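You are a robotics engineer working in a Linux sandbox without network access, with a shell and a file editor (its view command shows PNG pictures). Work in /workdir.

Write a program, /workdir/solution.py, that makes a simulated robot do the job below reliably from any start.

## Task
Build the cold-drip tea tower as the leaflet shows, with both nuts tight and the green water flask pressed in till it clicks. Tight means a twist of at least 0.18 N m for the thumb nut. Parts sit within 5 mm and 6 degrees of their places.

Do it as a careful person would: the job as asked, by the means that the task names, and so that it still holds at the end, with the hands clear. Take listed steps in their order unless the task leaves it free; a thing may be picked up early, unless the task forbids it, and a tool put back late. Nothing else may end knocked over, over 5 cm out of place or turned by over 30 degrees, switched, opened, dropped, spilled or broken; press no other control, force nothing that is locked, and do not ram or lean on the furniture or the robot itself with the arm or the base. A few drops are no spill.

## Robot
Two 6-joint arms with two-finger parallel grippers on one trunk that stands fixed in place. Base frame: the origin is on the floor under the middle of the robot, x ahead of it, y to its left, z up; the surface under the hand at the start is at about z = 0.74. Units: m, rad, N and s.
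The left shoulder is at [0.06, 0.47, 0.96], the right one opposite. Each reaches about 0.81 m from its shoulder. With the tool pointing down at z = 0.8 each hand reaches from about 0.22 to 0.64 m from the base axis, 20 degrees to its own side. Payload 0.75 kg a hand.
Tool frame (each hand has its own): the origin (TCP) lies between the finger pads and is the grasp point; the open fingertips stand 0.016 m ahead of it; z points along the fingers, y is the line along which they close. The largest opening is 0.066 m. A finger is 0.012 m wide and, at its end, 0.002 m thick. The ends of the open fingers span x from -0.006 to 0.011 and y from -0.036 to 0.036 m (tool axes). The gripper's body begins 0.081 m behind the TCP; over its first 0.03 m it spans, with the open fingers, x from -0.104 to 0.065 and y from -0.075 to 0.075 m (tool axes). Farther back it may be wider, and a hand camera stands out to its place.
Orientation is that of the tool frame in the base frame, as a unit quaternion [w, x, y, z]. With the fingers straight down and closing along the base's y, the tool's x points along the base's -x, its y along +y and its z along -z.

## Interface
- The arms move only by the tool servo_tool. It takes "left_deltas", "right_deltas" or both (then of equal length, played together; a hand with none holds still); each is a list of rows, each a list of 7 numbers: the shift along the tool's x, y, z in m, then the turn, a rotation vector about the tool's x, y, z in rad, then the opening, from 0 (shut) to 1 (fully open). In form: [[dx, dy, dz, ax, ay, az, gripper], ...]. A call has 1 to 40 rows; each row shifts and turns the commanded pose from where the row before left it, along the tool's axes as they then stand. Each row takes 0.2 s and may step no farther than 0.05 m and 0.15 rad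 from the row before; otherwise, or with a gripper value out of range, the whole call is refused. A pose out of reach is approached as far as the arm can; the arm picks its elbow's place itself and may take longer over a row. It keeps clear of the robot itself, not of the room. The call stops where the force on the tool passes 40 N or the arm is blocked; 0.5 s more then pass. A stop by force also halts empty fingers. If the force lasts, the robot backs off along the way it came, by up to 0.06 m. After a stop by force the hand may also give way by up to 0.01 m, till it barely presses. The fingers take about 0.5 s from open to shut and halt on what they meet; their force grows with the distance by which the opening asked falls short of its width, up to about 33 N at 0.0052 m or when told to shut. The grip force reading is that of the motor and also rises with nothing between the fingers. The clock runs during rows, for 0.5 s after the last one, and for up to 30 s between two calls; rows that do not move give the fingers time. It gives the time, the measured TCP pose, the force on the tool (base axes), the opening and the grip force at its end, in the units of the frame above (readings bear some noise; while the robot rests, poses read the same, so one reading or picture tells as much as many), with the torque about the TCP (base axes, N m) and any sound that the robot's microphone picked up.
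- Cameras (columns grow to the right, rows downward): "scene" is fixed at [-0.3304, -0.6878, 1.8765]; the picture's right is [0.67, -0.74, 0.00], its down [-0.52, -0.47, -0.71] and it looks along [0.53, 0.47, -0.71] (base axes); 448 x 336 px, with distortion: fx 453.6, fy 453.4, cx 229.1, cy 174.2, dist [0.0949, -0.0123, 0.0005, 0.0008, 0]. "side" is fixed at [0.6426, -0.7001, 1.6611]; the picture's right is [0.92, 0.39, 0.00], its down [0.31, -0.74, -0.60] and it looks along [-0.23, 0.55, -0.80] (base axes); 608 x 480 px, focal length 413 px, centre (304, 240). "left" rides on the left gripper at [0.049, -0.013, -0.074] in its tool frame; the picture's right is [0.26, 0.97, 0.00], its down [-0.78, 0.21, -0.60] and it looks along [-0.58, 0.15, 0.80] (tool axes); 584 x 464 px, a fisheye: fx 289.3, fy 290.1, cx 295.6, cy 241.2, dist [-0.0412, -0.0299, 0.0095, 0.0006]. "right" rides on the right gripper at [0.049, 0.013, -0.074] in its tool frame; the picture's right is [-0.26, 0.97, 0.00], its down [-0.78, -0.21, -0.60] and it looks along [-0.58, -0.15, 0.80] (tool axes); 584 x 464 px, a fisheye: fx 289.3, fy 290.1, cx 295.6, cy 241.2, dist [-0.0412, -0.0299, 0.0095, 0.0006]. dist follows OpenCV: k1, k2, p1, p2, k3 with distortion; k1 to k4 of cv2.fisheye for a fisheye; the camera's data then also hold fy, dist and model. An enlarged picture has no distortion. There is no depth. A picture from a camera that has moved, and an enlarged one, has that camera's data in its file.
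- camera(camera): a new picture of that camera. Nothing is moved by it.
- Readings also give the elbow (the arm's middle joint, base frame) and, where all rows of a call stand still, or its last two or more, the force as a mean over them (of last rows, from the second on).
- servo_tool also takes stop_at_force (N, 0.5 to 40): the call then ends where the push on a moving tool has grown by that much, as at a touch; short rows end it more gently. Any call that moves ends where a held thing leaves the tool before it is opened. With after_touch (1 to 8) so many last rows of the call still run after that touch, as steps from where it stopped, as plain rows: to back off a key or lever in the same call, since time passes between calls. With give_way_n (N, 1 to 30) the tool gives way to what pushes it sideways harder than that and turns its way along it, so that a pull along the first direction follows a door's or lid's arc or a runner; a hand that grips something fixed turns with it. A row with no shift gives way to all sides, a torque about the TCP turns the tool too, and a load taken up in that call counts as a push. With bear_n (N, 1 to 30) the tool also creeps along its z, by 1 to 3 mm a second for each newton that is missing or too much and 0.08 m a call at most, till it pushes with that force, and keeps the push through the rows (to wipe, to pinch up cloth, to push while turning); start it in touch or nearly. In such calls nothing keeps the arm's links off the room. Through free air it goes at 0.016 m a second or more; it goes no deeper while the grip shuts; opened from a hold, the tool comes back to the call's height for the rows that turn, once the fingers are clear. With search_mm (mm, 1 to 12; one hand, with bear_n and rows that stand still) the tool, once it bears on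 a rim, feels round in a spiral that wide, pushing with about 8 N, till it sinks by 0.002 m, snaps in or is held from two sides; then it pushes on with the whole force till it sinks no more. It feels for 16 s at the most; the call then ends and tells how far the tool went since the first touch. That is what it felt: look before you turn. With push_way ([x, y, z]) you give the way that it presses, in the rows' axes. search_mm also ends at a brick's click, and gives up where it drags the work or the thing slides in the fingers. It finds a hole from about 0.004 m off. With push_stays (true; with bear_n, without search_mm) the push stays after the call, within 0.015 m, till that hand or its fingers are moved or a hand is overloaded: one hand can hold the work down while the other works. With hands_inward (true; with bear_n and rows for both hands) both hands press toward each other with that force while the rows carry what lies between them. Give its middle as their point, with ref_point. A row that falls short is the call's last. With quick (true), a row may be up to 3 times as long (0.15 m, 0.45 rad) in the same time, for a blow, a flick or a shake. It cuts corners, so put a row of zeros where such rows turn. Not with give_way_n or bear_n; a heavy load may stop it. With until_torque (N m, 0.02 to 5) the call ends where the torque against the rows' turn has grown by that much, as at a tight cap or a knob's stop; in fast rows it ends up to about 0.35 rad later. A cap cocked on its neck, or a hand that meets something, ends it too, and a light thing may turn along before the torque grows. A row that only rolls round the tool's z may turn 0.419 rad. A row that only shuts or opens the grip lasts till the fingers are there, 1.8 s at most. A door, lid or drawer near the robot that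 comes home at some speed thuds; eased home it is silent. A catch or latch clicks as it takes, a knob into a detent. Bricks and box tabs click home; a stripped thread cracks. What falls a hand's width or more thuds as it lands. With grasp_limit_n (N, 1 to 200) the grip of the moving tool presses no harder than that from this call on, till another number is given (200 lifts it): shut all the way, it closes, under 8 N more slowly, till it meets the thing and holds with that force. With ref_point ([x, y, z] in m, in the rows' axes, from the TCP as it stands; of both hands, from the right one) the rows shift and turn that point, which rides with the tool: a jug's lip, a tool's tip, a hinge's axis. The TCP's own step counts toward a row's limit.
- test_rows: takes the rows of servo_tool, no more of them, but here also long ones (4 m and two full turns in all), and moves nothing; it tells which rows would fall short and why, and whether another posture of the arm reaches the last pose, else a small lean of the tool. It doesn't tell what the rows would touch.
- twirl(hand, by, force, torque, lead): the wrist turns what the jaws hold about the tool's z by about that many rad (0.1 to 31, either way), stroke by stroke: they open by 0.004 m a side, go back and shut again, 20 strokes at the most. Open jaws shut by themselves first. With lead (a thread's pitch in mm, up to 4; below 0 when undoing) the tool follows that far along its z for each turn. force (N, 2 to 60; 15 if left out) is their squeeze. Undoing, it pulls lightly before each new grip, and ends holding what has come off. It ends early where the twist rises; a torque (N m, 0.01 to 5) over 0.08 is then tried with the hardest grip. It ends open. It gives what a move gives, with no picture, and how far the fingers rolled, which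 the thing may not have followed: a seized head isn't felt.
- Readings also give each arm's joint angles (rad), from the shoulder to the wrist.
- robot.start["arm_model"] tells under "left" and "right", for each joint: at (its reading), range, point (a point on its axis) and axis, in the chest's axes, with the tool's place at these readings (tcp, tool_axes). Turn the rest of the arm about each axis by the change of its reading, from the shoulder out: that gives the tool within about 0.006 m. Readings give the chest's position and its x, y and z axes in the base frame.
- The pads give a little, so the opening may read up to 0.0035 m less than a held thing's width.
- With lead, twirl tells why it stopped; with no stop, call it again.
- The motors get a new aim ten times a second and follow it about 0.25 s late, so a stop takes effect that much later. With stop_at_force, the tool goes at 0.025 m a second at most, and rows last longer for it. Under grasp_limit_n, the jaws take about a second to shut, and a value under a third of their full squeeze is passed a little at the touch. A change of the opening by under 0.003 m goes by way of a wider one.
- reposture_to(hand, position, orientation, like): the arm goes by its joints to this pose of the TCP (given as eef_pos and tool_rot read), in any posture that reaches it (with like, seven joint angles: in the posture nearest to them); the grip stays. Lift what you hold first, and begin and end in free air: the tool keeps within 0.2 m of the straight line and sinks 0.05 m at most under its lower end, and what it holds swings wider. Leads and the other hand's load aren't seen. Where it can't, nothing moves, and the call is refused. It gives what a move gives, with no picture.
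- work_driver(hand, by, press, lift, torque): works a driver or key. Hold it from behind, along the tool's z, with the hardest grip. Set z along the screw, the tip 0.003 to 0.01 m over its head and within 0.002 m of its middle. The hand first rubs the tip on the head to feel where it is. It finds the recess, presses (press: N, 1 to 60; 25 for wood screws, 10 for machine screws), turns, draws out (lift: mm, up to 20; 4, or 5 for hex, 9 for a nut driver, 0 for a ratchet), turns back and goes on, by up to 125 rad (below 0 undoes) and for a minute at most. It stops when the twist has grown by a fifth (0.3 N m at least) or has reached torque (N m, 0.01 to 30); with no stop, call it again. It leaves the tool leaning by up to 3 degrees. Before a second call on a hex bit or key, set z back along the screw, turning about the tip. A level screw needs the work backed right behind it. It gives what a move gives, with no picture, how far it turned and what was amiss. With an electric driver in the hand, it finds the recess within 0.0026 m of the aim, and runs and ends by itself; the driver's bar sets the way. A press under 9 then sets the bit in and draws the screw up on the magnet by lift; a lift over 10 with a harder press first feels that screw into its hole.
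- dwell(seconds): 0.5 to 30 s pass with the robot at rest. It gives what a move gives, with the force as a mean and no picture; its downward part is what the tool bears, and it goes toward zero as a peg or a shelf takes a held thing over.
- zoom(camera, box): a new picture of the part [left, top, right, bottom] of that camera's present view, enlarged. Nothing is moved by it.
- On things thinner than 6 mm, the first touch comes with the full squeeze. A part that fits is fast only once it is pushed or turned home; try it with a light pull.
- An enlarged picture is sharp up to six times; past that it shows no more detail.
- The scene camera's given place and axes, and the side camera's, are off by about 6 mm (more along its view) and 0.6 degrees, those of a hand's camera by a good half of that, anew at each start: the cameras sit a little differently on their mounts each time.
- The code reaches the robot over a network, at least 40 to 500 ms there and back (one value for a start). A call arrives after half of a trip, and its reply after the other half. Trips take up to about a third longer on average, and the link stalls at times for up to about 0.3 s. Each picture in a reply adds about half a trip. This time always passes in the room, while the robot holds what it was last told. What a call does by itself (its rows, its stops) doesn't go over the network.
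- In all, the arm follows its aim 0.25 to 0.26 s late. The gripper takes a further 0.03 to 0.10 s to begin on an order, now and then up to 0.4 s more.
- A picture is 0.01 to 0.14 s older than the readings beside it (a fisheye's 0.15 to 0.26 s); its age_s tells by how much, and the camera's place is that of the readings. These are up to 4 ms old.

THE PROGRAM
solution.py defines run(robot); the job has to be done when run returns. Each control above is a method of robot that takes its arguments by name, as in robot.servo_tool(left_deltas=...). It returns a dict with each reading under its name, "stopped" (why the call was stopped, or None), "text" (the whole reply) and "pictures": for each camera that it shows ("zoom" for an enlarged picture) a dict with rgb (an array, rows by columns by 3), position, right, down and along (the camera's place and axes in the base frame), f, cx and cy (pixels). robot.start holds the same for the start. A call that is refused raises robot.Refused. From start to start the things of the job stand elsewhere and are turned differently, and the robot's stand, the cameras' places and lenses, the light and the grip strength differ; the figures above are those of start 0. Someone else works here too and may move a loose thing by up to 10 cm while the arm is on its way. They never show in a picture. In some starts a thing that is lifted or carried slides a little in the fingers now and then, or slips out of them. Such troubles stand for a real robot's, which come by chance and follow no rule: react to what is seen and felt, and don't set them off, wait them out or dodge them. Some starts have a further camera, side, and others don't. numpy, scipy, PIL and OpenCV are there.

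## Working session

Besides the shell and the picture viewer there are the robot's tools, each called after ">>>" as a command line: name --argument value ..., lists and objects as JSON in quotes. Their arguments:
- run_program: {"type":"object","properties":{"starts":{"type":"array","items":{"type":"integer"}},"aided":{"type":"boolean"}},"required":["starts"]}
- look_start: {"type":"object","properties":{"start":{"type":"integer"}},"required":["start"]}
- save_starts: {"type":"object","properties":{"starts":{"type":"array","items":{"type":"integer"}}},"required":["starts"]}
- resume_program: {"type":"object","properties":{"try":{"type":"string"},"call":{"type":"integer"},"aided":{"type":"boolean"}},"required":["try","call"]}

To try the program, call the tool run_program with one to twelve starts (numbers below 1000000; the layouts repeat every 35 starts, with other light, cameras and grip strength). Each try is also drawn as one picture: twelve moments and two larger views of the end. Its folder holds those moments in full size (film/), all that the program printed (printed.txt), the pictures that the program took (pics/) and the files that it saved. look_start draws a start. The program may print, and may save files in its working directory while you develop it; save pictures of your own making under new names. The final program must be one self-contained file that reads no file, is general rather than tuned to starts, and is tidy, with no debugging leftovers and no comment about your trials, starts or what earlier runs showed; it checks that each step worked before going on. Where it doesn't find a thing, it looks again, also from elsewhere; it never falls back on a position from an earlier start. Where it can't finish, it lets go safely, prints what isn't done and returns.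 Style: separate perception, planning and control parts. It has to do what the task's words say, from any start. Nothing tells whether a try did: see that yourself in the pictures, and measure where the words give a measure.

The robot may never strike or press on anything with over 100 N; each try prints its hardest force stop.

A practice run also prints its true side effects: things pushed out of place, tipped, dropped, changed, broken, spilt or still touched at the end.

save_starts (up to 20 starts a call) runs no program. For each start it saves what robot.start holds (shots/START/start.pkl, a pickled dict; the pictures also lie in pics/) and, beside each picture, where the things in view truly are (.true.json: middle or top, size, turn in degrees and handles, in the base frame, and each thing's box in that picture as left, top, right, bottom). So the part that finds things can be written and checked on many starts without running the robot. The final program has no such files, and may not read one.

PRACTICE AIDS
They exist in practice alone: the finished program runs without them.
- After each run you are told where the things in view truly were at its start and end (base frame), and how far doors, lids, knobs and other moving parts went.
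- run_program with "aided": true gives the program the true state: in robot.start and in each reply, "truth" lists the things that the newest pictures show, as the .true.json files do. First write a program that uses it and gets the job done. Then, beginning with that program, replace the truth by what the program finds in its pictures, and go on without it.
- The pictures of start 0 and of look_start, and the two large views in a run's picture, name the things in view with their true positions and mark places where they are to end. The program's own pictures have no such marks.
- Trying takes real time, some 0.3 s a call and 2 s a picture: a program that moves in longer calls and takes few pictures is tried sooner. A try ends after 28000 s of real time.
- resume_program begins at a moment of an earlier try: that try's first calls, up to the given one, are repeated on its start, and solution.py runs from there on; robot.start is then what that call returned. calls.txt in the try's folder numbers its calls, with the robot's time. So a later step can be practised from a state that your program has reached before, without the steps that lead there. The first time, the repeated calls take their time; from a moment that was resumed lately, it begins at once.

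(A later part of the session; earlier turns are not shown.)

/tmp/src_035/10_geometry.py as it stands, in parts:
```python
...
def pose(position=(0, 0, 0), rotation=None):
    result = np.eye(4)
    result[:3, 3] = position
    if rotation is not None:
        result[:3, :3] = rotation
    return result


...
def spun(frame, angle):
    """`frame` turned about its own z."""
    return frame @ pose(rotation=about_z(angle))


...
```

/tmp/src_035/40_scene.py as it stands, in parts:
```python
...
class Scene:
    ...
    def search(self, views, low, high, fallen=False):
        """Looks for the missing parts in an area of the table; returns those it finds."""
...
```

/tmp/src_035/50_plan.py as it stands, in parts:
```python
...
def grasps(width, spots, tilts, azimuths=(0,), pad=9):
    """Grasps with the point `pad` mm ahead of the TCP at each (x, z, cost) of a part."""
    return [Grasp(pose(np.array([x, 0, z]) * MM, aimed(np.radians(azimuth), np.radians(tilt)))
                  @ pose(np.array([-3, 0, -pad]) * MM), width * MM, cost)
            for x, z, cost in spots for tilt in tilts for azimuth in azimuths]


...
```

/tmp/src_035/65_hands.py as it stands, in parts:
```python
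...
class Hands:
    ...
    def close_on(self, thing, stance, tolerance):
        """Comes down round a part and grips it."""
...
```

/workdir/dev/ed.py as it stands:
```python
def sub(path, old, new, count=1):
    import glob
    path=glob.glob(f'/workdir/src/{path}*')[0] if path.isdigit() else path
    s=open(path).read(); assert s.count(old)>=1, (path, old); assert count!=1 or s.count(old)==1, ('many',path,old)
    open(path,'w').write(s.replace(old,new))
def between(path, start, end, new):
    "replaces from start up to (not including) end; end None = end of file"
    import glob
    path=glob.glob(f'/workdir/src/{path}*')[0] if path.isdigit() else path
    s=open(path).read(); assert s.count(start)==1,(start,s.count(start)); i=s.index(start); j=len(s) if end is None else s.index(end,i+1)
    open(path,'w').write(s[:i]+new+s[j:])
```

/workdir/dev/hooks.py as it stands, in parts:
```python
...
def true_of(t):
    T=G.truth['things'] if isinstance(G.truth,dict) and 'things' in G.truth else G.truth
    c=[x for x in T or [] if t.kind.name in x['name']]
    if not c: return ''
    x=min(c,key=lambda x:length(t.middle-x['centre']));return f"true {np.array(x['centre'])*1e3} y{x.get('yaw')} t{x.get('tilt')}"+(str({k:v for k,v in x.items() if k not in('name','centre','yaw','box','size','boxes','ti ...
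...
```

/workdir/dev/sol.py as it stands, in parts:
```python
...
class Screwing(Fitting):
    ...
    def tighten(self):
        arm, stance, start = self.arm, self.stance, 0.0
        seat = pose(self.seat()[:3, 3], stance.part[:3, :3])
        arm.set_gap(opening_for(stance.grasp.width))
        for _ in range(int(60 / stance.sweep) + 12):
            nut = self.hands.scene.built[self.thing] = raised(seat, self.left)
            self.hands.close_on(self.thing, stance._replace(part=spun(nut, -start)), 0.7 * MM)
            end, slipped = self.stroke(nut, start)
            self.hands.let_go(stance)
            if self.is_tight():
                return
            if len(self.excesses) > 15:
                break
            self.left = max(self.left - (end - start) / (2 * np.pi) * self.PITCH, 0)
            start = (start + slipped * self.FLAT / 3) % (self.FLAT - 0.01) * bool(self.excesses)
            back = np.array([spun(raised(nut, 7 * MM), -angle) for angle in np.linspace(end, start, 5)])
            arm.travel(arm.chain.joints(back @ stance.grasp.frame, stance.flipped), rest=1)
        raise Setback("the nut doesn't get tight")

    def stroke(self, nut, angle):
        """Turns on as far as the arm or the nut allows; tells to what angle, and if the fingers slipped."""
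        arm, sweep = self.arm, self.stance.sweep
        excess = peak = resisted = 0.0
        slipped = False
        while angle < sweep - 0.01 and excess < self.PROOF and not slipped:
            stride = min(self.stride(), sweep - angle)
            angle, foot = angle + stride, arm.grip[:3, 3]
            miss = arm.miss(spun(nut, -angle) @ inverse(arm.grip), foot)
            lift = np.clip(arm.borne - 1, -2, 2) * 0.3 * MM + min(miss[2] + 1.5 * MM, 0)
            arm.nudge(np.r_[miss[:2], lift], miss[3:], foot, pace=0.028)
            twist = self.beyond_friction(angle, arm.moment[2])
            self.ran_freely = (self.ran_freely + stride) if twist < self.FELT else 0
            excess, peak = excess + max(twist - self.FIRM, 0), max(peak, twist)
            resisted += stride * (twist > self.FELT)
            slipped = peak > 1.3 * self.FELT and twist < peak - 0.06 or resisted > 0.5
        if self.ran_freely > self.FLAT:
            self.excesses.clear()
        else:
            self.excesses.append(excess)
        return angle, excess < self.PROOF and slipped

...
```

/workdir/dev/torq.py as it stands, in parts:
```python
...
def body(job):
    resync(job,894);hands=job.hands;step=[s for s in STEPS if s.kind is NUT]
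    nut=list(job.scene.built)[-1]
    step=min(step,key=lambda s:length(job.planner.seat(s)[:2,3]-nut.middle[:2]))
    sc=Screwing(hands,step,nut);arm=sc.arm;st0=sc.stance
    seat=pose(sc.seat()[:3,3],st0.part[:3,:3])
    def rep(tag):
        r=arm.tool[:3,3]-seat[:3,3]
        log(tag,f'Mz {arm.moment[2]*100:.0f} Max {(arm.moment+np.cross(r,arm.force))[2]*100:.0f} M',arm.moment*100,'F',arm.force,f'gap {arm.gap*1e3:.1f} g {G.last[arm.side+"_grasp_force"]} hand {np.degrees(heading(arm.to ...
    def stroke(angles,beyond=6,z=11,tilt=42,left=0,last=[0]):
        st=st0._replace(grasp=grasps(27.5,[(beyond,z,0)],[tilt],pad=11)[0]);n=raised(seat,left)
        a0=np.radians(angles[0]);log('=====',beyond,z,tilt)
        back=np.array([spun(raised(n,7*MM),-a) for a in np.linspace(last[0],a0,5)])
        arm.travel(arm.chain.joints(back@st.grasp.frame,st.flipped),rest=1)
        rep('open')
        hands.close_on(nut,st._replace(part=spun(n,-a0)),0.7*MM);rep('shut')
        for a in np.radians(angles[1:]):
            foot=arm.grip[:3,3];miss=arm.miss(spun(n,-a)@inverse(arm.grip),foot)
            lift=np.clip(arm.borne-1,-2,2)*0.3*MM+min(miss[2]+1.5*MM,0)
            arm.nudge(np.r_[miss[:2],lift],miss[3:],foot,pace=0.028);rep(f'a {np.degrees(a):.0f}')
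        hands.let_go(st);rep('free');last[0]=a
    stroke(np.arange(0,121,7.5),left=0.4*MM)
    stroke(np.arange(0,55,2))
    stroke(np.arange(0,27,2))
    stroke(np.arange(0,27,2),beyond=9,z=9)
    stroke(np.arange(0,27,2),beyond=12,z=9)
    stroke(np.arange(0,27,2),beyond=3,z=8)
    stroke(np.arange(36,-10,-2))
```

```bash
cd /workdir && ./lg 036_start159 | grep -E "Mz|====|Error|Trace" | cut -c9-150
```

```text
==== 6 11 42
6 open Mz 0 Max -0 M [-2 7 0] F [2.9 0.8 0.7] gap 47.1 g 0.0 hand -177.5 true [530 -168 1024] y6.0 t0
1 shut Mz -7 Max -7 M [9 -3 -7] F [3.9 2 0.5] gap 26.6 g 19.3 hand -177.4 true [529 -168 1024] y6.0 t0
2 a 7 Mz 11 Max 11 M [4 5 11] F [4.4 1.4 3.3] gap 26.6 g 20.0 hand 175.3 true [529 -168 1024] y-1.0 t0
3 a 15 Mz 11 Max 10 M [1 12 11] F [5.3 2.9 2.8] gap 26.1 g 19.8 hand 168.0 true [529 -169 1024] y-2.0 t0
4 a 22 Mz 8 Max 7 M [8 16 8] F [4.3 2.6 2.9] gap 26.0 g 20.2 hand 160.0 true [528 -169 1024] y-10.0 t1
5 a 30 Mz 9 Max 8 M [3 20 9] F [4.5 1.8 1.1] gap 25.9 g 20.2 hand 152.6 true [529 -168 1023] y-17.0 t0
6 a 38 Mz 6 Max 5 M [10 22 6] F [4.7 2.5 2] gap 25.9 g 20.2 hand 145.1 true [528 -169 1023] y-24.0 t1
7 a 45 Mz 11 Max 11 M [9 12 11] F [4.1 1.5 2.2] gap 26.0 g 20.7 hand 137.6 true [527 -168 1023] y-31.0 t1
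8 a 53 Mz 5 Max 4 M [7 18 5] F [4.4 2.6 1.9] gap 26.0 g 19.6 hand 130.4 true [527 -168 1023] y-38.0 t1
8 a 60 Mz 1 Max 1 M [6 17 1] F [4.4 3 1.9] gap 26.0 g 20.1 hand 122.4 true [528 -168 1023] y-46.0 t1
0 a 68 Mz 4 Max 4 M [10 -4 4] F [-0.8 -0.2 4.3] gap 26.0 g 19.9 hand 115.2 true [528 -168 1023] y-53.0 t1
1 a 75 Mz 5 Max 5 M [12 -6 5] F [-2.4 -2.5 2.6] gap 26.0 g 19.9 hand 107.9 true [527 -168 1023] y-60.0 t1
2 a 82 Mz 6 Max 5 M [14 -7 6] F [-3.2 -3.5 1.9] gap 26.3 g 19.9 hand 100.0 true [528 -168 1023] y-68.0 t0
2 a 90 Mz 8 Max 8 M [16 -6 8] F [-2.2 -3.1 1.8] gap 26.3 g 20.3 hand 92.4 true [526 -167 1023] y-75.0 t1
3 a 98 Mz 11 Max 11 M [16 -5 11] F [-2.1 -3.8 2] gap 26.3 g 20.3 hand 85.1 true [527 -167 1023] y-82.0 t1
4 a 105 Mz 8 Max 8 M [22 -5 8] F [-3.2 -3.8 0.6] gap 26.3 g 19.9 hand 77.5 true [527 -166 1023] y-90.0 t1
5 a 112 Mz 9 Max 8 M [5 0 9] F [-3.8 -3.7 0.7] gap 26.3 g 20.6 hand 70.3 true [528 -166 1023] y-97.0 t1
6 a 120 Mz 6 Max 5 M [8 -7 6] F [-3.1 -4.4 1.4] gap 26.3 g 19.8 hand 62.7 true [528 -166 1023] y-104.0 t1
7 free Mz 2 Max 2 M [4 -5 2] F [-0.2 -0.2 -0.3] gap 47.1 g 0.0 hand 62.5 true [530 -168 1023] y-104.0 t0
7 ===== 6 11 42
2 open Mz -2 Max -1 M [-1 -9 -2] F [-5.5 -1.4 -0.9] gap 47.1 g 0.0 hand -177.1 true [530 -168 1023] y-104.0 t0
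5 shut Mz -12 Max -12 M [9 -19 -12] F [0.7 0.6 2.6] gap 27.1 g 20.3 hand -176.9 true [530 -168 1023] y-104.0 t0
6 a 2 Mz 8 Max 8 M [-1 10 8] F [5.9 2.7 0.5] gap 27.1 g 20.5 hand -178.7 true [530 -169 1023] y-106.0 t0
7 a 4 Mz 9 Max 9 M [-10 8 9] F [5.4 2.5 0.1] gap 27.1 g 20.1 hand 178.9 true [530 -169 1023] y-108.0 t0
8 a 6 Mz 10 Max 10 M [-2 9 10] F [6.4 3.3 0.8] gap 27.1 g 19.8 hand 177.1 true [530 -168 1023] y-110.0 t0
9 a 8 Mz 8 Max 8 M [5 5 8] F [7.3 2.3 0.2] gap 27.1 g 19.9 hand 175.2 true [530 -169 1023] y-112.0 t0
0 a 10 Mz 12 Max 12 M [1 16 12] F [6.1 3.2 -0.1] gap 27.1 g 20.0 hand 173.2 true [530 -169 1023] y-114.0 t0
0 a 12 Mz 10 Max 10 M [3 14 10] F [6.5 2.5 0.4] gap 27.1 g 20.0 hand 171.0 true [530 -168 1023] y-116.0 t0
1 a 14 Mz 8 Max 9 M [0 -2 8] F [6.5 2.2 0.9] gap 27.1 g 20.1 hand 169.2 true [530 -169 1023] y-118.0 t0
2 a 16 Mz 10 Max 10 M [-7 3 10] F [5.5 1.2 2.2] gap 27.1 g 19.6 hand 167.3 true [529 -168 1023] y-120.0 t0
3 a 18 Mz 9 Max 9 M [-7 -8 9] F [6.3 1.3 1] gap 27.1 g 19.9 hand 165.1 true [530 -168 1023] y-122.0 t0
4 a 20 Mz 7 Max 7 M [-5 -3 7] F [5.7 1.8 0.4] gap 27.1 g 20.3 hand 163.3 true [530 -168 1023] y-124.0 t0
5 a 22 Mz 6 Max 6 M [-3 -10 6] F [6 2.2 0.4] gap 27.1 g 20.3 hand 160.9 true [530 -168 1023] y-126.0 t0
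6 a 24 Mz 11 Max 11 M [-3 -15 11] F [5.7 2.5 1.1] gap 27.1 g 20.0 hand 159.4 true [530 -168 1023] y-128.0 t0
6 a 26 Mz 12 Max 12 M [-4 -1 12] F [4.8 2.9 0.8] gap 27.1 g 20.2 hand 157.1 true [530 -168 1023] y-130.0 t0
7 a 28 Mz 14 Max 14 M [-7 -12 14] F [7.3 2.2 1.5] gap 27.1 g 19.9 hand 155.3 true [529 -168 1023] y-132.0 t0
8 a 30 Mz 11 Max 11 M [-5 -8 11] F [5.8 1.3 0.7] gap 27.1 g 19.9 hand 152.7 true [529 -168 1023] y-134.0 t0
9 a 32 Mz 7 Max 7 M [-8 -1 7] F [4.9 1.2 2.1] gap 27.1 g 19.9 hand 150.9 true [529 -168 1023] y-136.0 t0
0 a 34 Mz 13 Max 13 M [-6 -9 13] F [6.7 2 0.7] gap 27.1 g 19.8 hand 149.4 true [529 -168 1023] y-137.0 t0
1 a 36 Mz 10 Max 10 M [-5 7 10] F [4.9 1.1 1.5] gap 27.1 g 20.3 hand 146.9 true [530 -168 1023] y-140.0 t0
2 a 38 Mz 12 Max 12 M [0 6 12] F [5.3 1.7 1.2] gap 27.1 g 20.3 hand 144.8 true [529 -168 1023] y-142.0 t0
2 a 40 Mz 12 Max 12 M [3 5 12] F [5.4 2.4 0.9] gap 27.1 g 20.1 hand 143.5 true [529 -168 1023] y-143.0 t0
3 a 42 Mz 13 Max 13 M [-1 10 13] F [5.6 1.8 1.4] gap 27.1 g 19.9 hand 141.0 true [529 -168 1023] y-146.0 t0
4 a 44 Mz 9 Max 9 M [0 1 9] F [2.7 0.2 0.8] gap 27.1 g 20.0 hand 139.2 true [528 -168 1023] y-147.0 t0
5 a 46 Mz 14 Max 14 M [-4 13 14] F [3.7 0.4 1.3] gap 27.3 g 19.3 hand 136.9 true [530 -168 1023] y-150.0 t0
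6 a 48 Mz 14 Max 14 M [-3 8 14] F [5.4 1.1 1.2] gap 27.3 g 19.9 hand 135.1 true [530 -168 1023] y-151.0 t0
7 a 50 Mz 12 Max 12 M [1 11 12] F [5.2 3.4 1.1] gap 27.3 g 19.5 hand 133.3 true [529 -168 1023] y-153.0 t0
8 a 52 Mz 10 Max 10 M [-9 -1 10] F [3 1.2 1.7] gap 27.2 g 20.0 hand 131.0 true [529 -168 1023] y-153.0 t0
8 a 54 Mz 3 Max 3 M [-9 10 3] F [4.1 2.9 0.6] gap 26.7 g 19.6 hand 128.9 true [529 -168 1023] y-153.0 t0
0 free Mz -1 Max -1 M [2 -7 -1] F [-0.4 0 -0.5] gap 47.9 g 0.0 hand 129.1 true [530 -168 1023] y-153.0 t0
0 ===== 6 11 42
3 open Mz -9 Max -8 M [0 -5 -9] F [-5.8 -1.2 -1.3] gap 47.9 g 0.0 hand -177.2 true [530 -168 1023] y-152.0 t0
6 shut Mz -1 Max -1 M [6 4 -1] F [-4.7 -1.5 -0.4] gap 26.6 g 19.5 hand -177.0 true [531 -168 1023] y-152.0 t0
7 a 2 Mz 25 Max 25 M [-1 19 25] F [5.9 2.2 1.1] gap 26.6 g 20.6 hand -178.7 true [530 -168 1023] y-154.0 t0
8 a 4 Mz 24 Max 24 M [-8 21 24] F [4.8 1 1.9] gap 26.6 g 20.1 hand 179.1 true [530 -168 1023] y-156.0 t0
8 a 6 Mz 32 Max 32 M [-1 20 32] F [5.6 0.1 1.5] gap 26.6 g 20.1 hand 177.1 true [531 -168 1023] y-158.0 t0
9 a 8 Mz 31 Max 31 M [-7 13 31] F [4.9 -0.3 1.8] gap 26.5 g 20.0 hand 175.0 true [530 -168 1023] y-160.0 t0
0 a 10 Mz 28 Max 28 M [1 11 28] F [4.9 1.7 0.7] gap 26.6 g 20.2 hand 173.0 true [531 -168 1023] y-160.0 t0
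1 a 12 Mz 26 Max 26 M [-4 8 26] F [4.8 0.7 1.5] gap 26.7 g 20.0 hand 171.0 true [531 -168 1023] y-160.0 t0
2 a 14 Mz 27 Max 27 M [5 7 27] F [5.9 2.7 1.2] gap 26.6 g 20.2 hand 169.1 true [530 -168 1023] y-160.0 t0
2 a 16 Mz 23 Max 22 M [1 2 23] F [5.4 2.4 1.8] gap 26.7 g 19.7 hand 166.9 true [528 -169 1023] y-160.0 t0
4 a 18 Mz 6 Max 6 M [1 4 6] F [5.1 2.7 2.2] gap 26.5 g 19.6 hand 164.6 true [528 -170 1023] y-160.0 t1
4 a 20 Mz 6 Max 6 M [1 10 6] F [5.3 2.4 2.2] gap 26.0 g 20.0 hand 162.7 true [528 -171 1023] y-160.0 t1
5 a 22 Mz 8 Max 8 M [1 3 8] F [4.8 2.5 1.7] gap 25.9 g 20.2 hand 160.7 true [529 -172 1023] y-159.0 t1
6 a 24 Mz 10 Max 10 M [4 6 10] F [5.9 2.7 1] gap 25.4 g 20.4 hand 159.3 true [529 -172 1023] y-159.0 t1
7 a 26 Mz 9 Max 9 M [-2 5 9] F [5.1 2.2 0.9] gap 25.2 g 20.5 hand 157.2 true [528 -172 1023] y-159.0 t1
8 free Mz -5 Max -5 M [-2 -9 -5] F [-0.4 -0.1 -0.4] gap 47.2 g 0.1 hand 157.2 true [530 -168 1023] y-159.0 t0
8 ===== 9 9 42
0 open Mz -6 Max -4 M [-1 -5 -6] F [-6 -2 -1.5] gap 47.2 g 0.1 hand -177.6 true [530 -168 1023] y-159.0 t0
3 shut Mz 1 Max 1 M [-7 0 1] F [0.5 -0.4 3.2] gap 26.4 g 20.5 hand -177.2 true [530 -168 1023] y-159.0 t0
4 a 2 Mz 23 Max 20 M [-3 14 23] F [6.6 1.8 0.8] gap 26.4 g 20.5 hand -178.7 true [531 -168 1023] y-160.0 t0
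5 a 4 Mz 23 Max 21 M [-5 6 23] F [6.4 2.3 1.1] gap 26.4 g 20.0 hand 178.9 true [530 -168 1023] y-160.0 t0
6 a 6 Mz 22 Max 20 M [-5 11 22] F [5.3 1.4 0.3] gap 25.9 g 19.8 hand 176.7 true [531 -168 1023] y-160.0 t0
6 a 8 Mz 4 Max 1 M [3 6 4] F [6.1 1.9 -0.8] gap 25.4 g 18.6 hand 174.5 true [530 -169 1023] y-159.0 t0
7 a 10 Mz 10 Max 7 M [-7 8 10] F [6.7 2.2 1.4] gap 25.2 g 17.5 hand 172.6 true [529 -169 1023] y-159.0 t0
8 a 12 Mz 12 Max 9 M [1 13 12] F [6 1.9 1.3] gap 24.7 g 17.5 hand 170.8 true [529 -168 1023] y-159.0 t0
9 a 14 Mz 13 Max 10 M [0 5 13] F [6 2.4 1.3] gap 24.6 g 17.5 hand 169.2 true [529 -170 1023] y-159.0 t0
0 a 16 Mz 16 Max 13 M [-3 5 16] F [6.1 2 0.9] gap 24.6 g 17.0 hand 166.9 true [529 -170 1023] y-160.0 t1
1 a 18 Mz 9 Max 7 M [1 6 9] F [5.4 1.6 1.3] gap 24.1 g 16.3 hand 164.8 true [529 -171 1023] y-160.0 t1
2 a 20 Mz 12 Max 10 M [2 3 12] F [5.7 2.2 1.5] gap 24.5 g 16.4 hand 162.6 true [529 -171 1023] y-160.0 t1
3 a 22 Mz 11 Max 10 M [0 -3 11] F [4.4 2.7 1.2] gap 24.4 g 16.0 hand 160.8 true [528 -172 1023] y-160.0 t1
4 a 24 Mz 15 Max 14 M [-2 6 15] F [4.7 3.3 1.5] gap 23.8 g 15.7 hand 158.7 true [529 -172 1023] y-160.0 t1
5 a 26 Mz 11 Max 10 M [-3 8 11] F [5.3 2.4 0.8] gap 23.5 g 19.1 hand 157.0 true [528 -173 1023] y-159.0 t1
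7 free Mz -8 Max -8 M [-1 -9 -8] F [-0.4 0.2 -0.3] gap 47.5 g 0.0 hand 157.0 true [530 -168 1023] y-159.0 t0
7 ===== 12 9 42
8 open Mz -8 Max -3 M [1 -7 -8] F [-5.8 -1.4 -1.1] gap 47.5 g 0.0 hand -177.5 true [530 -168 1023] y-159.0 t0
1 shut Mz 4 Max 4 M [-4 -1 4] F [0.7 0.3 0.7] gap 24.4 g 20.2 hand -177.4 true [531 -168 1023] y-158.0 t0
3 a 2 Mz 8 Max 4 M [0 5 8] F [6.6 3.1 3.1] gap 24.4 g 20.0 hand -178.8 true [530 -169 1023] y-159.0 t0
3 a 4 Mz 10 Max 6 M [-2 -2 10] F [6.3 2.6 2.2] gap 24.2 g 20.2 hand 178.7 true [530 -169 1023] y-159.0 t0
4 a 6 Mz 14 Max 10 M [9 7 14] F [5.9 2.8 2.8] gap 23.6 g 19.6 hand 176.4 true [530 -169 1023] y-159.0 t0
5 a 8 Mz 19 Max 16 M [-8 9 19] F [5.3 2.5 1.5] gap 23.4 g 20.4 hand 174.8 true [530 -169 1023] y-159.0 t0
6 a 10 Mz 20 Max 17 M [3 8 20] F [5.9 3.5 0.8] gap 23.3 g 20.1 hand 172.6 true [530 -170 1023] y-160.0 t1
7 a 12 Mz 24 Max 20 M [-2 -1 24] F [5.6 1.5 1.5] gap 23.3 g 19.8 hand 170.9 true [529 -170 1023] y-160.0 t1
8 a 14 Mz 21 Max 16 M [1 6 21] F [6.1 2.5 1.9] gap 23.3 g 20.2 hand 168.8 true [529 -169 1023] y-161.0 t0
8 a 16 Mz 28 Max 24 M [1 8 28] F [5.6 2.2 1.6] gap 23.3 g 20.1 hand 166.8 true [529 -171 1023] y-161.0 t1
9 a 18 Mz 14 Max 10 M [-3 4 14] F [6.2 2.8 1.4] gap 23.4 g 19.9 hand 164.4 true [528 -172 1023] y-161.0 t1
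0 a 20 Mz 13 Max 10 M [-1 7 13] F [5.5 3.4 0.9] gap 23.3 g 19.9 hand 162.2 true [528 -172 1023] y-160.0 t1
1 a 22 Mz 12 Max 10 M [0 2 12] F [4.9 2.2 1.3] gap 23.0 g 20.6 hand 160.6 true [528 -173 1023] y-160.0 t1
2 a 24 Mz 8 Max 6 M [0 7 8] F [5.4 2.3 1.8] gap 22.7 g 19.7 hand 158.4 true [528 -174 1023] y-160.0 t1
3 a 26 Mz 10 Max 8 M [-3 8 10] F [5.5 1.9 2.2] gap 22.6 g 19.6 hand 156.9 true [527 -174 1023] y-159.0 t1
4 free Mz -3 Max -3 M [0 -7 -3] F [0.3 0.6 -0.6] gap 47.6 g 0.0 hand 157.0 true [530 -168 1023] y-159.0 t0
4 ===== 3 8 42
6 open Mz -10 Max -11 M [2 -3 -10] F [-4.8 -1 -1.3] gap 47.6 g 0.1 hand -177.2 true [530 -168 1023] y-159.0 t0
9 shut Mz 1 Max 1 M [-2 1 1] F [4.2 -0.1 6] gap 26.0 g 19.9 hand -177.2 true [531 -168 1023] y-158.0 t0
0 a 2 Mz 14 Max 15 M [-8 15 14] F [6.7 2.1 1.5] gap 26.1 g 20.4 hand -179.0 true [530 -168 1023] y-160.0 t0
1 a 4 Mz 36 Max 36 M [-4 15 36] F [5.2 1.8 1.5] gap 26.1 g 20.4 hand 179.4 true [529 -168 1023] y-161.0 t0
2 a 6 Mz 36 Max 36 M [-3 4 36] F [6.5 1.7 1.4] gap 26.1 g 20.1 hand 176.9 true [529 -168 1023] y-162.0 t0
3 a 8 Mz 38 Max 38 M [2 6 38] F [4.9 2.3 1.4] gap 26.4 g 20.5 hand 175.0 true [530 -168 1023] y-162.0 t0
4 a 10 Mz 24 Max 24 M [-1 10 24] F [4.9 1.7 1.1] gap 26.5 g 19.9 hand 172.4 true [530 -168 1023] y-163.0 t0
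5 a 12 Mz 27 Max 27 M [4 3 27] F [4.6 3.1 1.4] gap 26.5 g 20.2 hand 170.9 true [530 -168 1023] y-164.0 t0
6 a 14 Mz 30 Max 30 M [-1 14 30] F [6.1 1.7 1.6] gap 26.5 g 20.1 hand 169.0 true [530 -169 1023] y-166.0 t0
6 a 16 Mz 26 Max 26 M [1 8 26] F [5.7 2.6 1.3] gap 26.5 g 20.3 hand 166.4 true [529 -169 1023] y-168.0 t0
7 a 18 Mz 26 Max 26 M [4 12 26] F [5.2 2.4 1.5] gap 26.5 g 19.9 hand 164.5 true [529 -169 1023] y-169.0 t0
8 a 20 Mz 28 Max 28 M [2 11 28] F [4.5 1.6 1.9] gap 26.5 g 20.1 hand 162.9 true [530 -169 1023] y-171.0 t0
9 a 22 Mz 33 Max 33 M [0 7 33] F [4.7 3.3 1.9] gap 26.5 g 19.9 hand 161.1 true [530 -169 1023] y-172.0 t0
0 a 24 Mz 25 Max 25 M [8 10 25] F [5.6 3.8 2.4] gap 26.6 g 19.7 hand 158.5 true [529 -169 1023] y-173.0 t0
1 a 26 Mz 26 Max 26 M [5 12 26] F [5.6 2.3 1.7] gap 26.5 g 20.3 hand 156.6 true [529 -170 1023] y-173.0 t1
2 free Mz -8 Max -8 M [0 -5 -8] F [-0.4 0.7 -0.1] gap 47.8 g 0.0 hand 156.8 true [530 -168 1023] y-172.0 t0
2 ===== 6 11 42
4 open Mz 4 Max 4 M [-2 9 4] F [4.9 2.1 0.6] gap 47.8 g 0.0 hand 147.0 true [530 -168 1023] y-172.0 t0
7 shut Mz 1 Max 1 M [-3 0 1] F [1.2 0.6 1] gap 26.5 g 20.1 hand 147.0 true [530 -168 1023] y-172.0 t0
8 a 34 Mz -9 Max -9 M [1 -10 -9] F [-4 -0.8 -0.7] gap 26.5 g 19.6 hand 148.6 true [529 -168 1023] y-170.0 t0
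9 a 32 Mz -28 Max -28 M [1 -13 -28] F [-4.1 -1.5 0.5] gap 26.5 g 19.7 hand 150.7 true [530 -168 1023] y-169.0 t0
0 a 30 Mz -11 Max -11 M [4 -9 -11] F [-4.5 -1.2 -0.5] gap 26.5 g 19.8 hand 153.2 true [529 -168 1023] y-169.0 t0
0 a 28 Mz -9 Max -8 M [1 -8 -9] F [-4.1 -1.4 0.9] gap 25.9 g 20.1 hand 155.5 true [528 -169 1023] y-171.0 t1
1 a 26 Mz -2 Max -2 M [-1 -10 -2] F [-5 -1.6 0.6] gap 25.7 g 20.5 hand 157.2 true [528 -171 1023] y-171.0 t1
2 a 24 Mz -7 Max -6 M [0 -7 -7] F [-5 -1.3 -0.9] gap 25.1 g 19.9 hand 159.0 true [528 -171 1023] y-171.0 t1
3 a 22 Mz -10 Max -10 M [3 -6 -10] F [-4.2 -1.7 -0.4] gap 25.2 g 19.9 hand 160.7 true [529 -172 1023] y-171.0 t1
4 a 20 Mz -13 Max -13 M [4 -2 -13] F [-4.8 -1 0.1] gap 25.1 g 20.2 hand 163.2 true [529 -172 1023] y-170.0 t1
5 a 18 Mz -14 Max -13 M [0 -13 -14] F [-4.5 0 0.5] gap 25.0 g 20.1 hand 164.9 true [529 -172 1023] y-170.0 t1
6 a 16 Mz -23 Max -22 M [0 -11 -23] F [-4.8 0 -0.1] gap 25.0 g 20.5 hand 167.0 true [528 -172 1023] y-169.0 t1
7 a 14 Mz -20 Max -20 M [-1 -4 -20] F [-4.7 -0.1 0.4] gap 25.1 g 19.9 hand 169.0 true [529 -173 1023] y-169.0 t1
8 a 12 Mz -12 Max -12 M [2 -4 -12] F [-4.5 -1.5 -0.4] gap 24.6 g 19.9 hand 171.3 true [530 -175 1023] y-171.0 t2
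9 a 10 Mz -21 Max -21 M [0 -12 -21] F [-4.5 -0.8 0.2] gap 24.3 g 19.9 hand 172.9 true [529 -175 1023] y-170.0 t1
0 a 8 Mz -24 Max -23 M [3 -11 -24] F [-4.8 -0.4 0.2] gap 24.4 g 20.0 hand 174.9 true [529 -174 1023] y-170.0 t1
0 a 6 Mz -13 Max -12 M [2 -4 -13] F [-4.9 -0.8 0.6] gap 24.1 g 19.8 hand 177.1 true [529 -174 1023] y-170.0 t1
1 a 4 Mz -21 Max -20 M [-3 -6 -21] F [-5.9 -0.4 0.5] gap 23.6 g 20.0 hand 179.1 true [529 -175 1023] y-170.0 t2
2 a 2 Mz -20 Max -19 M [-5 -8 -20] F [-5.8 -0.4 -0.7] gap 23.4 g 19.9 hand -179.0 true [531 -176 1023] y-170.0 t2
3 a 0 Mz -27 Max -26 M [5 -7 -27] F [-5.3 0.3 0] gap 23.3 g 20.1 hand -176.9 true [530 -177 1023] y-170.0 t2
4 a -2 Mz -34 Max -34 M [2 -10 -34] F [-6.1 0.2 0.3] gap 23.4 g 20.2 hand -175.3 true [530 -177 1023] y-170.0 t2
5 a -4 Mz -36 Max -35 M [6 -8 -36] F [-5.4 0.7 0.1] gap 23.5 g 20.1 hand -173.2 true [531 -176 1023] y-169.0 t2
6 a -6 Mz -23 Max -22 M [6 -8 -23] F [-5.8 -0.5 -0.4] gap 23.5 g 20.2 hand -170.5 true [531 -176 1023] y-169.0 t2
6 a -8 Mz -11 Max -10 M [4 -3 -11] F [-7.5 -0.4 -0.6] gap 23.5 g 19.8 hand -168.6 true [532 -177 1023] y-170.0 t2
8 free Mz 4 Max 3 M [-1 8 4] F [3.3 1.6 1.5] gap 47.3 g 0.0 hand -168.5 true [530 -168 1023] y-170.0 t0
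```

```bash
cd /workdir && grep -n "^FINGER\|^PAD\|def finger_frames" -A7 src/1*.py src/20*.py | head -50; python3 - <<'E'
s=open('dev/torq.py').read()
i=s.index("    stroke(np.arange(0,121,7.5)")
s=s[:i]+'''    def phase():
        y=float(true_of(nut).split(' y')[1].split()[0]);return (-159-y+1)%36
    stroke(np.arange(0,121,7.5),3,9,left=0.4*MM)
    for b,z in ((3,9),(3,9),(3,9),(1,9),(3,9),(-1,9),(5,9),(1,11),(3,11),(3,8)):
        stroke(phase()+np.arange(0,31,3),b,z)
'''
open('dev/torq.py','w').write(s)
E
```

```text
src/20_parts.py:6:FINGER = Hull([(x, y, z) for x, z, ys in (
src/20_parts.py-7-    (-3, 16, (0, 2)), (9, 16, (0, 2)), (-21, -38, (5, 23)), (20, -38, (5, 23)),
src/20_parts.py-8-    (-27, -58, (7, 27)), (23, -58, (7, 27)), (-21, -80, (8, 27)), (21, -80, (8, 27))) for y in ys])
src/20_parts.py:9:PAD = np.array([3, 0, 9]) * MM
src/20_parts.py:10:FINGER_PIECES = (FINGER, box((15, 30), (6, 27), (-64, -44)))
src/20_parts.py-11-HAND_PIECES = (
src/20_parts.py-12-    box((-20, 20), (-76, 76), (-110, -80)),
src/20_parts.py-13-    box((-34, 34), (-34, 34), (-225, -85)),
src/20_parts.py-14-    Hull([(x, y, z) for x, z in ((-35, -110), (-88, -94), (-103, -100), (-113, -122), (-72, -144),
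src/20_parts.py-15-                                 (-35, -137)) for y in (-24, 24)]))
src/20_parts.py-16-CAMERA_PIECE = Hull([(x, y, z) for x, z in ((30, -86), (58, -76), (66, -87), (53, -99), (30, -94))
src/20_parts.py-17-                     for y in (-12, 12)])
--
src/20_parts.py:24:def finger_frames(gap):
src/20_parts.py-25-    """The frames of the two fingers in the tool frame; one is the other's mirror image."""
src/20_parts.py-26-    return [pose((0, side * gap / 2, 0), np.diag([1, side, 1])) for side in (1, -1)]
src/20_parts.py-27-
src/20_parts.py-28-
src/20_parts.py-29-def hand_pieces(side, gap):
src/20_parts.py-30-    """The hand's solids in the tool frame: the fingers first."""
src/20_parts.py-31-    return ([Placed(piece, frame) for piece in FINGER_PIECES for frame in finger_frames(gap)]
```

>>> resume_program --try "035_start159" --call 894 --aided true

```text
start 159: the program ran to its end; ended at 1450 s after 167 calls; force stops 0; side effects: tower upper is still touched; picture: runs/037_start159/film.png
truly, at the start (base frame, m): tower post middle [0.492, 0.048, 0.751], turned -95.0 degrees; tower post middle [0.495, 0.1, 0.751], turned -90.0 degrees; square-holed shelf middle [0.496, -0.276, 0.746], turned -2.0 degrees; round-holed shelf middle [0.709, -0.387, 0.746], turned 36.0 degrees; glass carafe middle [0.59, 0.208, 0.782], turned -110.0 degrees; china funnel middle [0.337, 0.334, 0.75], turned 45.0 degrees; leaf chamber middle [0.491, 0.248, 0.777], turned -163.0 degrees; tall sieve middle [0.436, 0.166, 0.769], turned -166.0 degrees; rolled tea ball middle [0.375, -0.014, 0.754], turned -118.0 degrees; drip spreader middle [0.317, -0.246, 0.748], turned 179.0 degrees; brass dripper middle [0.46, -0.465, 0.76], turned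 78.0 degrees; walnut lid middle [0.56, -0.42, 0.753], turned -103.0 degrees; thumb nut middle [0.34, 0.151, 0.753], turned -172.0 degrees; thumb nut middle [0.371, -0.11, 0.753], turned -53.0 degrees; green water flask middle [0.707, -0.525, 0.784], turned 10.0 degrees; tiny dish middle [0.36, -0.175, 0.746], turned -90.0 degrees
truly, at the end (base frame, m): tower post middle [0.53, -0.168, 0.884], turned -1.0 degrees; tower post middle [0.53, -0.032, 0.885], turned 180.0 degrees; square-holed shelf middle [0.53, -0.1, 0.886], turned 90.0 degrees; round-holed shelf middle [0.53, -0.099, 1.004], turned 90.0 degrees; glass carafe middle [0.53, -0.1, 0.808], turned 73.0 degrees; china funnel middle [0.53, -0.1, 0.852], turned -147.0 degrees; leaf chamber middle [0.53, -0.1, 0.914], turned -156.0 degrees; tall sieve middle [0.531, -0.1, 0.933], turned -145.0 degrees; drip spreader middle [0.531, -0.099, 0.964], turned -94.0 degrees; brass dripper middle [0.46, -0.465, 0.76], turned 78.0 degrees; walnut lid middle [0.56, -0.42, 0.753], turned -103.0 degrees; thumb nut middle [0.34, 0.151, 0.753], turned -172.0 degrees; thumb nut middle [0.53, -0.168, 1.023], turned 170.0 degrees; green water flask middle [0.707, -0.525, 0.784], turned 10.0 degrees; marble plinth middle [0.53, -0.1, 0.755], turned -90.0 degrees; tiny dish middle [0.36, -0.175, 0.746], turned -90.0 degrees
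```

```bash
cd /workdir && cat > dev/tq.py <<'E'
import re,sys
cur=''
for l in open(f'runs/{sys.argv[1]}/log.txt'):
    if '=====' in l: print(cur);cur=l.split('=====')[1].strip()+': '
    if 'Error' in l or 'SETBACK' in l or 'heard' in l: print(l)
    m=re.search(r'(shut|a -?\d+|free) Mz (\S+) Max (\S+) M \[(.*?)\] F \[(.*?)\] gap (\S+) g (\S+).*true \[(.*?)\] y(\S+)',l)
    if m:
        if m[1]=='shut': cur+=f'[gap {m[6]} g{m[7]} Fz {m[5].split()[2]} y{float(m[9]):.0f}] ';y0=float(m[9]);g=m[6];first=1
        elif m[1]=='free': cur+=f' -> y{float(m[9]):.0f} gap {g} at {p}'
        else:
            cur+=(f'({m[1]})' if first else '')+f' {(y0-float(m[9])+20)%360-20:.0f}:{m[3]}';g=m[6];first=0;p=' '.join(m[8].split()[:2])
print(cur)
E
./q dev/tq.py 037_start159
```

```text
3 9 42: [gap 27.4 g20.1 Fz 0.5 y6] (a 7) 7:11 15:11 23:14 30:8 37:8 45:6 52:7 59:2 66:3 74:7 81:5 89:8 96:11 103:10 110:8 118:8 -> y-112 gap 27.4 at 530. -167.
3 9 42: [gap 26.3 g20.6 Fz 2.2 y-112] (a 29) 3:8 6:10 9:10 12:10 15:6 18:7 21:5 24:7 27:5 30:8 -> y-141 gap 26.3 at 529. -168.
3 9 42: [gap 26.3 g19.8 Fz 6.2 y-142] (a 22) 2:14 6:17 9:20 11:23 15:30 17:28 19:37 21:40 22:44 22:25 -> y-163 gap 26.6 at 528. -168.
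3 9 42: [gap 26.1 g20.5 Fz 4.8 y-163] (a 8) 1:41 2:40 2:33 2:27 2:27 1:8 0:9 0:12 0:16 1:17 -> y-163 gap 25.6 at 527. -173.
1 9 42: [gap 26.2 g20.1 Fz 5.8 y-164] (a 8) 1:39 1:43 1:32 1:33 1:30 1:22 1:19 1:13 1:12 1:2 -> y-164 gap 26.4 at 527. -168.
3 9 42: [gap 26.2 g20.1 Fz 1.6 y-164] (a 9) 1:41 2:40 2:33 4:32 7:30 8:28 9:30 9:25 10:23 10:15 -> y-173 gap 27.3 at 530. -167.
-1 9 42: [gap 25.9 g20.7 Fz 5.1 y-172] (a 18) 3:35 6:35 9:37 12:45 14:41 16:43 18:41 19:40 19:37 19:33 -> y171 gap 27.5 at 529. -168.
5 9 42: [gap 26.3 g20.3 Fz 1.7 y171] (a 34) 2:29 2:27 2:29 2:20 1:3 1:6 1:2 0:9 1:14 1:16 -> y171 gap 24.4 at 523. -172.
1 11 42: [gap 26.2 g19.9 Fz 1.6 y171] (a 34) 2:37 2:33 2:33 2:25 2:28 2:25 2:12 1:12 1:8 1:-2 -> y171 gap 26.6 at 526. -169.
3 11 42: [gap 26.3 g19.9 Fz 3.8 y171] (a 34) 2:36 2:30 2:28 2:26 2:23 1:14 1:1 0:6 0:7 0:17 -> y171 gap 25.6 at 523. -171.
3 8 42: [gap 26.5 g20.2 Fz 0.7 y170] (a 34) 1:35 1:31 1:30 1:31 1:24 1:23 0:12 0:8 0:8 0:2 -> y170 gap 26.3 at 526. -168.
```

```bash
cd /workdir && for r in 024 025 026 028 029 031; do f=$(ls -d runs/${r}_start* | head -1); echo $r $(grep -A1 "^NUT_TURNS" $f/sol_used.py | tr '\n' ' ' | cut -c1-260); done; cat > /tmp/nn.py <<'E'
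import re,glob,numpy as np
for r in ('024','025','026','028','029','031','035'):
    out=[]
    for f in sorted(glob.glob(f'runs/{r}_start*/log.txt')):
        cur=None
        for l in open(f):
            m=re.search(r' turning (.) c\S+ t(\d+)',l)
            if m: cur=[f.split('start')[1].split('/')[0]+m[1]+'t'+m[2],[]];out.append(cur)
            m=re.search(r'stroke .*net \[(.*?)\]',l)
            if m and cur:
                x=max(int(x) for x in m[1].split())
                if x>12: cur[1].append(x)
    print(r,' '.join(f'{a}:{max(b)}/{len(b)}' for a,b in out if b))
E
./q /tmp/nn.py
```

```text
024
025
026
028
029 NUT_TURNS = [grasp for tilt in range(30, 70, 3) for beyond, cost in ((6, 0), (3, 0.5), (0, 1.5), (-3, 3)) for grasp in grasps(27.5, [(beyond, 11, cost)], [tilt], pad=11)] # a tight nut rolls out of a shallow grip
031 NUT_TURNS = [grasp for tilt in range(30, 70, 3) for beyond, cost in ((6, 0), (3, 0.5), (0, 1.5), (-3, 3)) for grasp in grasps(27.5, [(beyond, 11, cost)], [tilt], pad=11)] # a tight nut rolls out of a shallow grip
024 0rt30:31/2 0lt50:29/2 3rt40:38/2 3rt50:47/2 5rt20:37/2 5rt50:42/2 9rt50:37/2 9lt30:28/2
025 
026 1rt53:43/2 1lt50:36/2 16rt44:38/2 16lt47:42/2 17rt47:36/2 17lt50:38/3 2rt44:42/2 2rt50:28/2 3rt44:35/2 3rt53:31/2 39rt53:33/2 41rt44:44/2 49rt80:27/2 5rt30:36/2 5rt44:35/2 7rt30:28/2 7rt44:32/2 9rt50:28/2 9lt44:26/1
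028 10rt47:45/2 10lt50:35/2 11rt44:30/2 11lt50:31/3 12rt44:27/2 12lt47:40/2 13rt44:36/2 13lt47:43/2 18rt50:25/1 18rt50:30/2 18lt47:24/1 18lt50:26/1 18lt53:26/1 19rt44:37/2 19rt53:34/2 35rt44:38/2 35lt47:36/2 44rt50:30/2 44lt44:29/1 44lt44:33/2 50rt44:38/2 50rt50:31/2 74rt53:34/2 74rt53:28/2 76rt44:27/2 76rt53:34/2 8rt50:41/2 8lt50:39/1 8lt47:31/2
029 106rt57:25/3 106lt51:28/4 107rt39:30/6 107rt54:27/3 110rt30:32/3 110rt45:35/2 112rt30:24/2 112rt45:25/3 119rt57:25/10 119lt48:33/2 121rt39:29/2 121lt48:26/2 122rt48:28/2 122lt51:33/3 18rt51:25/2 18lt48:29/3 19rt42:32/2 19rt54:29/2 44rt51:35/2 44lt36:28/2 76rt45:24/2 76rt54:28/4
031 108rt39:29/2 108rt54:30/2 122rt48:35/3 122lt51:33/2 140rt36:31/2 140lt48:34/2 142rt39:34/2 142rt54:23/2 147rt30:29/2 147rt45:32/2 149rt51:30/3 149lt36:35/2 150rt48:34/2 150lt51:33/3 152rt36:25/3 152lt48:27/2 155rt39:30/2 155rt54:31/3 159rt42:22/10 159rt39:23/3
035 107rt39:28/3 107rt54:26/8 119rt57:26/15 119lt48:28/8 140rt36:33/2 140lt48:30/2 147rt30:32/3 147rt48:37/2 159rt42:23/16 159rt39:25/10 159rt54:27/11 175rt36:33/2 175lt48:32/2 176rt57:29/4 176lt51:33/2 179rt54:29/9 179rt57:32/2 181rt45:31/2 181rt54:36/2 188rt36:31/3 188lt48:38/2 191rt42:32/2 191lt48:33/2 192rt48:36/3 192lt51:37/2
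```

```bash
cd /workdir && cat > /tmp/e.py <<'E'
from ed import *
sub('50',"""for beyond, cost in ((6, 0), (3, 0.5), (0, 1.5), (-3, 3))
             for grasp in grasps(27.5, [(beyond, 11, cost)], [tilt], pad=11)]  # a tight nut rolls out of a shallow grip""",
"""
             for grasp in grasps(27.5, [(2.5, 11, 0), (0, 11, 0.7), (-3, 11, 3)], [tilt], pad=11)]""")
sub('50',"for tilt in range(30, 70, 3) \n","for tilt in range(30, 70, 3)\n")
sub('50',"""NUT_TURNS = [grasp for tilt in range(30, 70, 3)
             for grasp in grasps(27.5, [(2.5, 11, 0), (0, 11, 0.7), (-3, 11, 3)], [tilt], pad=11)]""",
"NUT_TURNS = grasps(27.5, [(2.5, 11, 0), (0, 11, 0.7), (-3, 11, 3)], range(30, 70, 3), pad=11)")
sub('70',"""            self.hands.close_on(self.thing, stance._replace(part=spun(nut, -start)), 0.7 * MM)
""","""            self.hands.close_on(self.thing, stance._replace(part=spun(nut, -start), grasp=self.grasp()), 0.7 * MM)
""")
sub('70',"""    def stroke(self, nut, angle):""","""    def grasp(self):
        \"\"\"The next stroke's grasp: while they keep slipping, the fingers reach less far, then farther.\"\"\"
        grasp, farther = self.stance.grasp, (0, -2.5 * MM, 2.5 * MM)[len(self.excesses) // 4 % 3]
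        return grasp._replace(frame=pose((farther, 0, 0)) @ grasp.frame)

    def stroke(self, nut, angle):""")
E
./q /tmp/e.py; grep -n "NUT_TURNS" src/*.py; ./lg 035_start188 | grep -n -B14 -A12 "blocked" | cut -c1-200 | head -70
```

```text
src/50_plan.py:90:NUT_TURNS = grasps(27.5, [(2.5, 11, 0), (0, 11, 0.7), (-3, 11, 3)], range(30, 70, 3), pad=11)
src/50_plan.py:368:        options = self.options(nut, nut.frame, 5 * MM, STROKES, NUT_TURNS).values()
63- 87 174 lower l miss [0.7 0.9 -29.2 1.5 -9 0.5] F [-5.6 4.9 5.9]
64- 91 175 measure post 0.86 change [-0.2 1.3 0.2 12 1.2 0.1] off seat [-0.7 0 21.4 10.3 12 -1] true [482 -120 905] y-180.0 t1
65- 92 178  nudge l [0.8 1.1 0] [-10.3 -12 1] went [0.9 -0 0.2] F [6 -0.1 -0.9] -0.3
66- 93 179  nudge l [0 0 -3] went [0.4 -0.2 -0.3] F [3.6 0.4 0] 0.4
67- 94 180  nudge l [0 0 -3] went [1 -1.1 0.1] F [3.1 -0.2 4.9] 5.2
68- 94 180 lower l miss [-0.2 2.5 -29.5 27.8 16 -1.1] F [2.1 -2.3 4.9]
69- 98 181 measure post 0.87 change [-0.8 2.6 -0.2 22.7 5.7 0.7] off seat [-0.5 0.2 21.3 -5.7 -13.1 1.8] true [478 -118 905] y-179.0 t1
70- 99 184  nudge l [1.2 0.1 -0] went [0.6 -0.5 -0.3] F [-8.7 -0.3 6.4] 5.5
71- 100 184  nudge l [0 0 -3] went [1.3 -1.2 -0.3] F [0.8 -0.1 7.9] 8.0
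72- 100 184 lower l miss [0.2 2.2 -28.6 25.3 28.6 0.3] F [0.5 -0.6 7.9]
73- 104 185 measure post 0.58 change [-0.1 3.2 -1.5 19.8 2.9 1] off seat [-0.4 0.7 19 -6.6 -24.9 0.6] true [474 -117 896] y180.0 t3
74- 105 190  nudge l [0 0 3] went [-2.3 -0.9 -10.5] F [5.4 -1.5 -2.5] -1.8
75- 106 191  nudge l [0 0 20.5] went [-0.2 0.7 0.6] F [13.4 -0.4 -7.7] -6.1
76- 107 192  nudge l [0 0 19.8] went [-0.2 1.2 0.4] F [11.5 -1 -8.5] -7.1
77: 108 194 TEXT servo_tool stopped in row 2 (left hand): the arm was blocked; the commanded pose is now the measured one ['stopped in row 2 (left hand): the arm was blocked; the commanded pose is now
78: 108 194 SETBACK nudge stopped in row 2 (left hand): the arm was blocked; the commanded pose is now the measured one
79- 109 195  nudge l [0 0 3] went [0.2 -0.1 5.3] F [0.5 1 -2.8] -2.8
80- 110 196  nudge l [0 0 32.8] went [1.8 -0.1 38.2] F [5.6 -0.6 -2.2] -1.9
81- 111 198 reposture l dq [1.9 32.2 11.3 1.9 0.7 3.8]
82- 112 204 travel l 4 dq [-1.6 -2.9 1.6 9 -5.9 -10.9]
83- 114 206  nudge l [0 0 -15] [-3.9 43.7 -6.5] went [-0.1 -1.5 -15] F [-6 -0.1 -0.6] -2.5
84- 115 208  nudge l [0 0 -15] went [0.5 0.2 -14.5] F [1.1 0.5 0.5] 0.9
85- 116 208  nudge l [0 0 -15] went [-0.1 -0.2 -15.6] F [1 0.5 0.9] 1.3
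86- 116 208 lower l miss [0.6 -0.4 -0.3 8.6 -0.3 7.8] F [1.1 -0.3 0.9]
87- 117 209  nudge l [0 0 -4] went [-0.5 0.1 -3.7] F [0.8 -0.2 -0.1] 0.2
88- 118 210  nudge l [0 0 -4] went [-0.8 0 -3.9] F [-6.2 -0.9 2] -0.4
89- 119 211  nudge l [0 0 -4] went [1.7 -0.2 -0.2] F [-8.1 -0.9 7.4] 4.3
90- 119 211 lower l miss [0.3 -0.1 -10.5 7.9 -3.6 6.5] F [-6.5 4.9 7.4]
```

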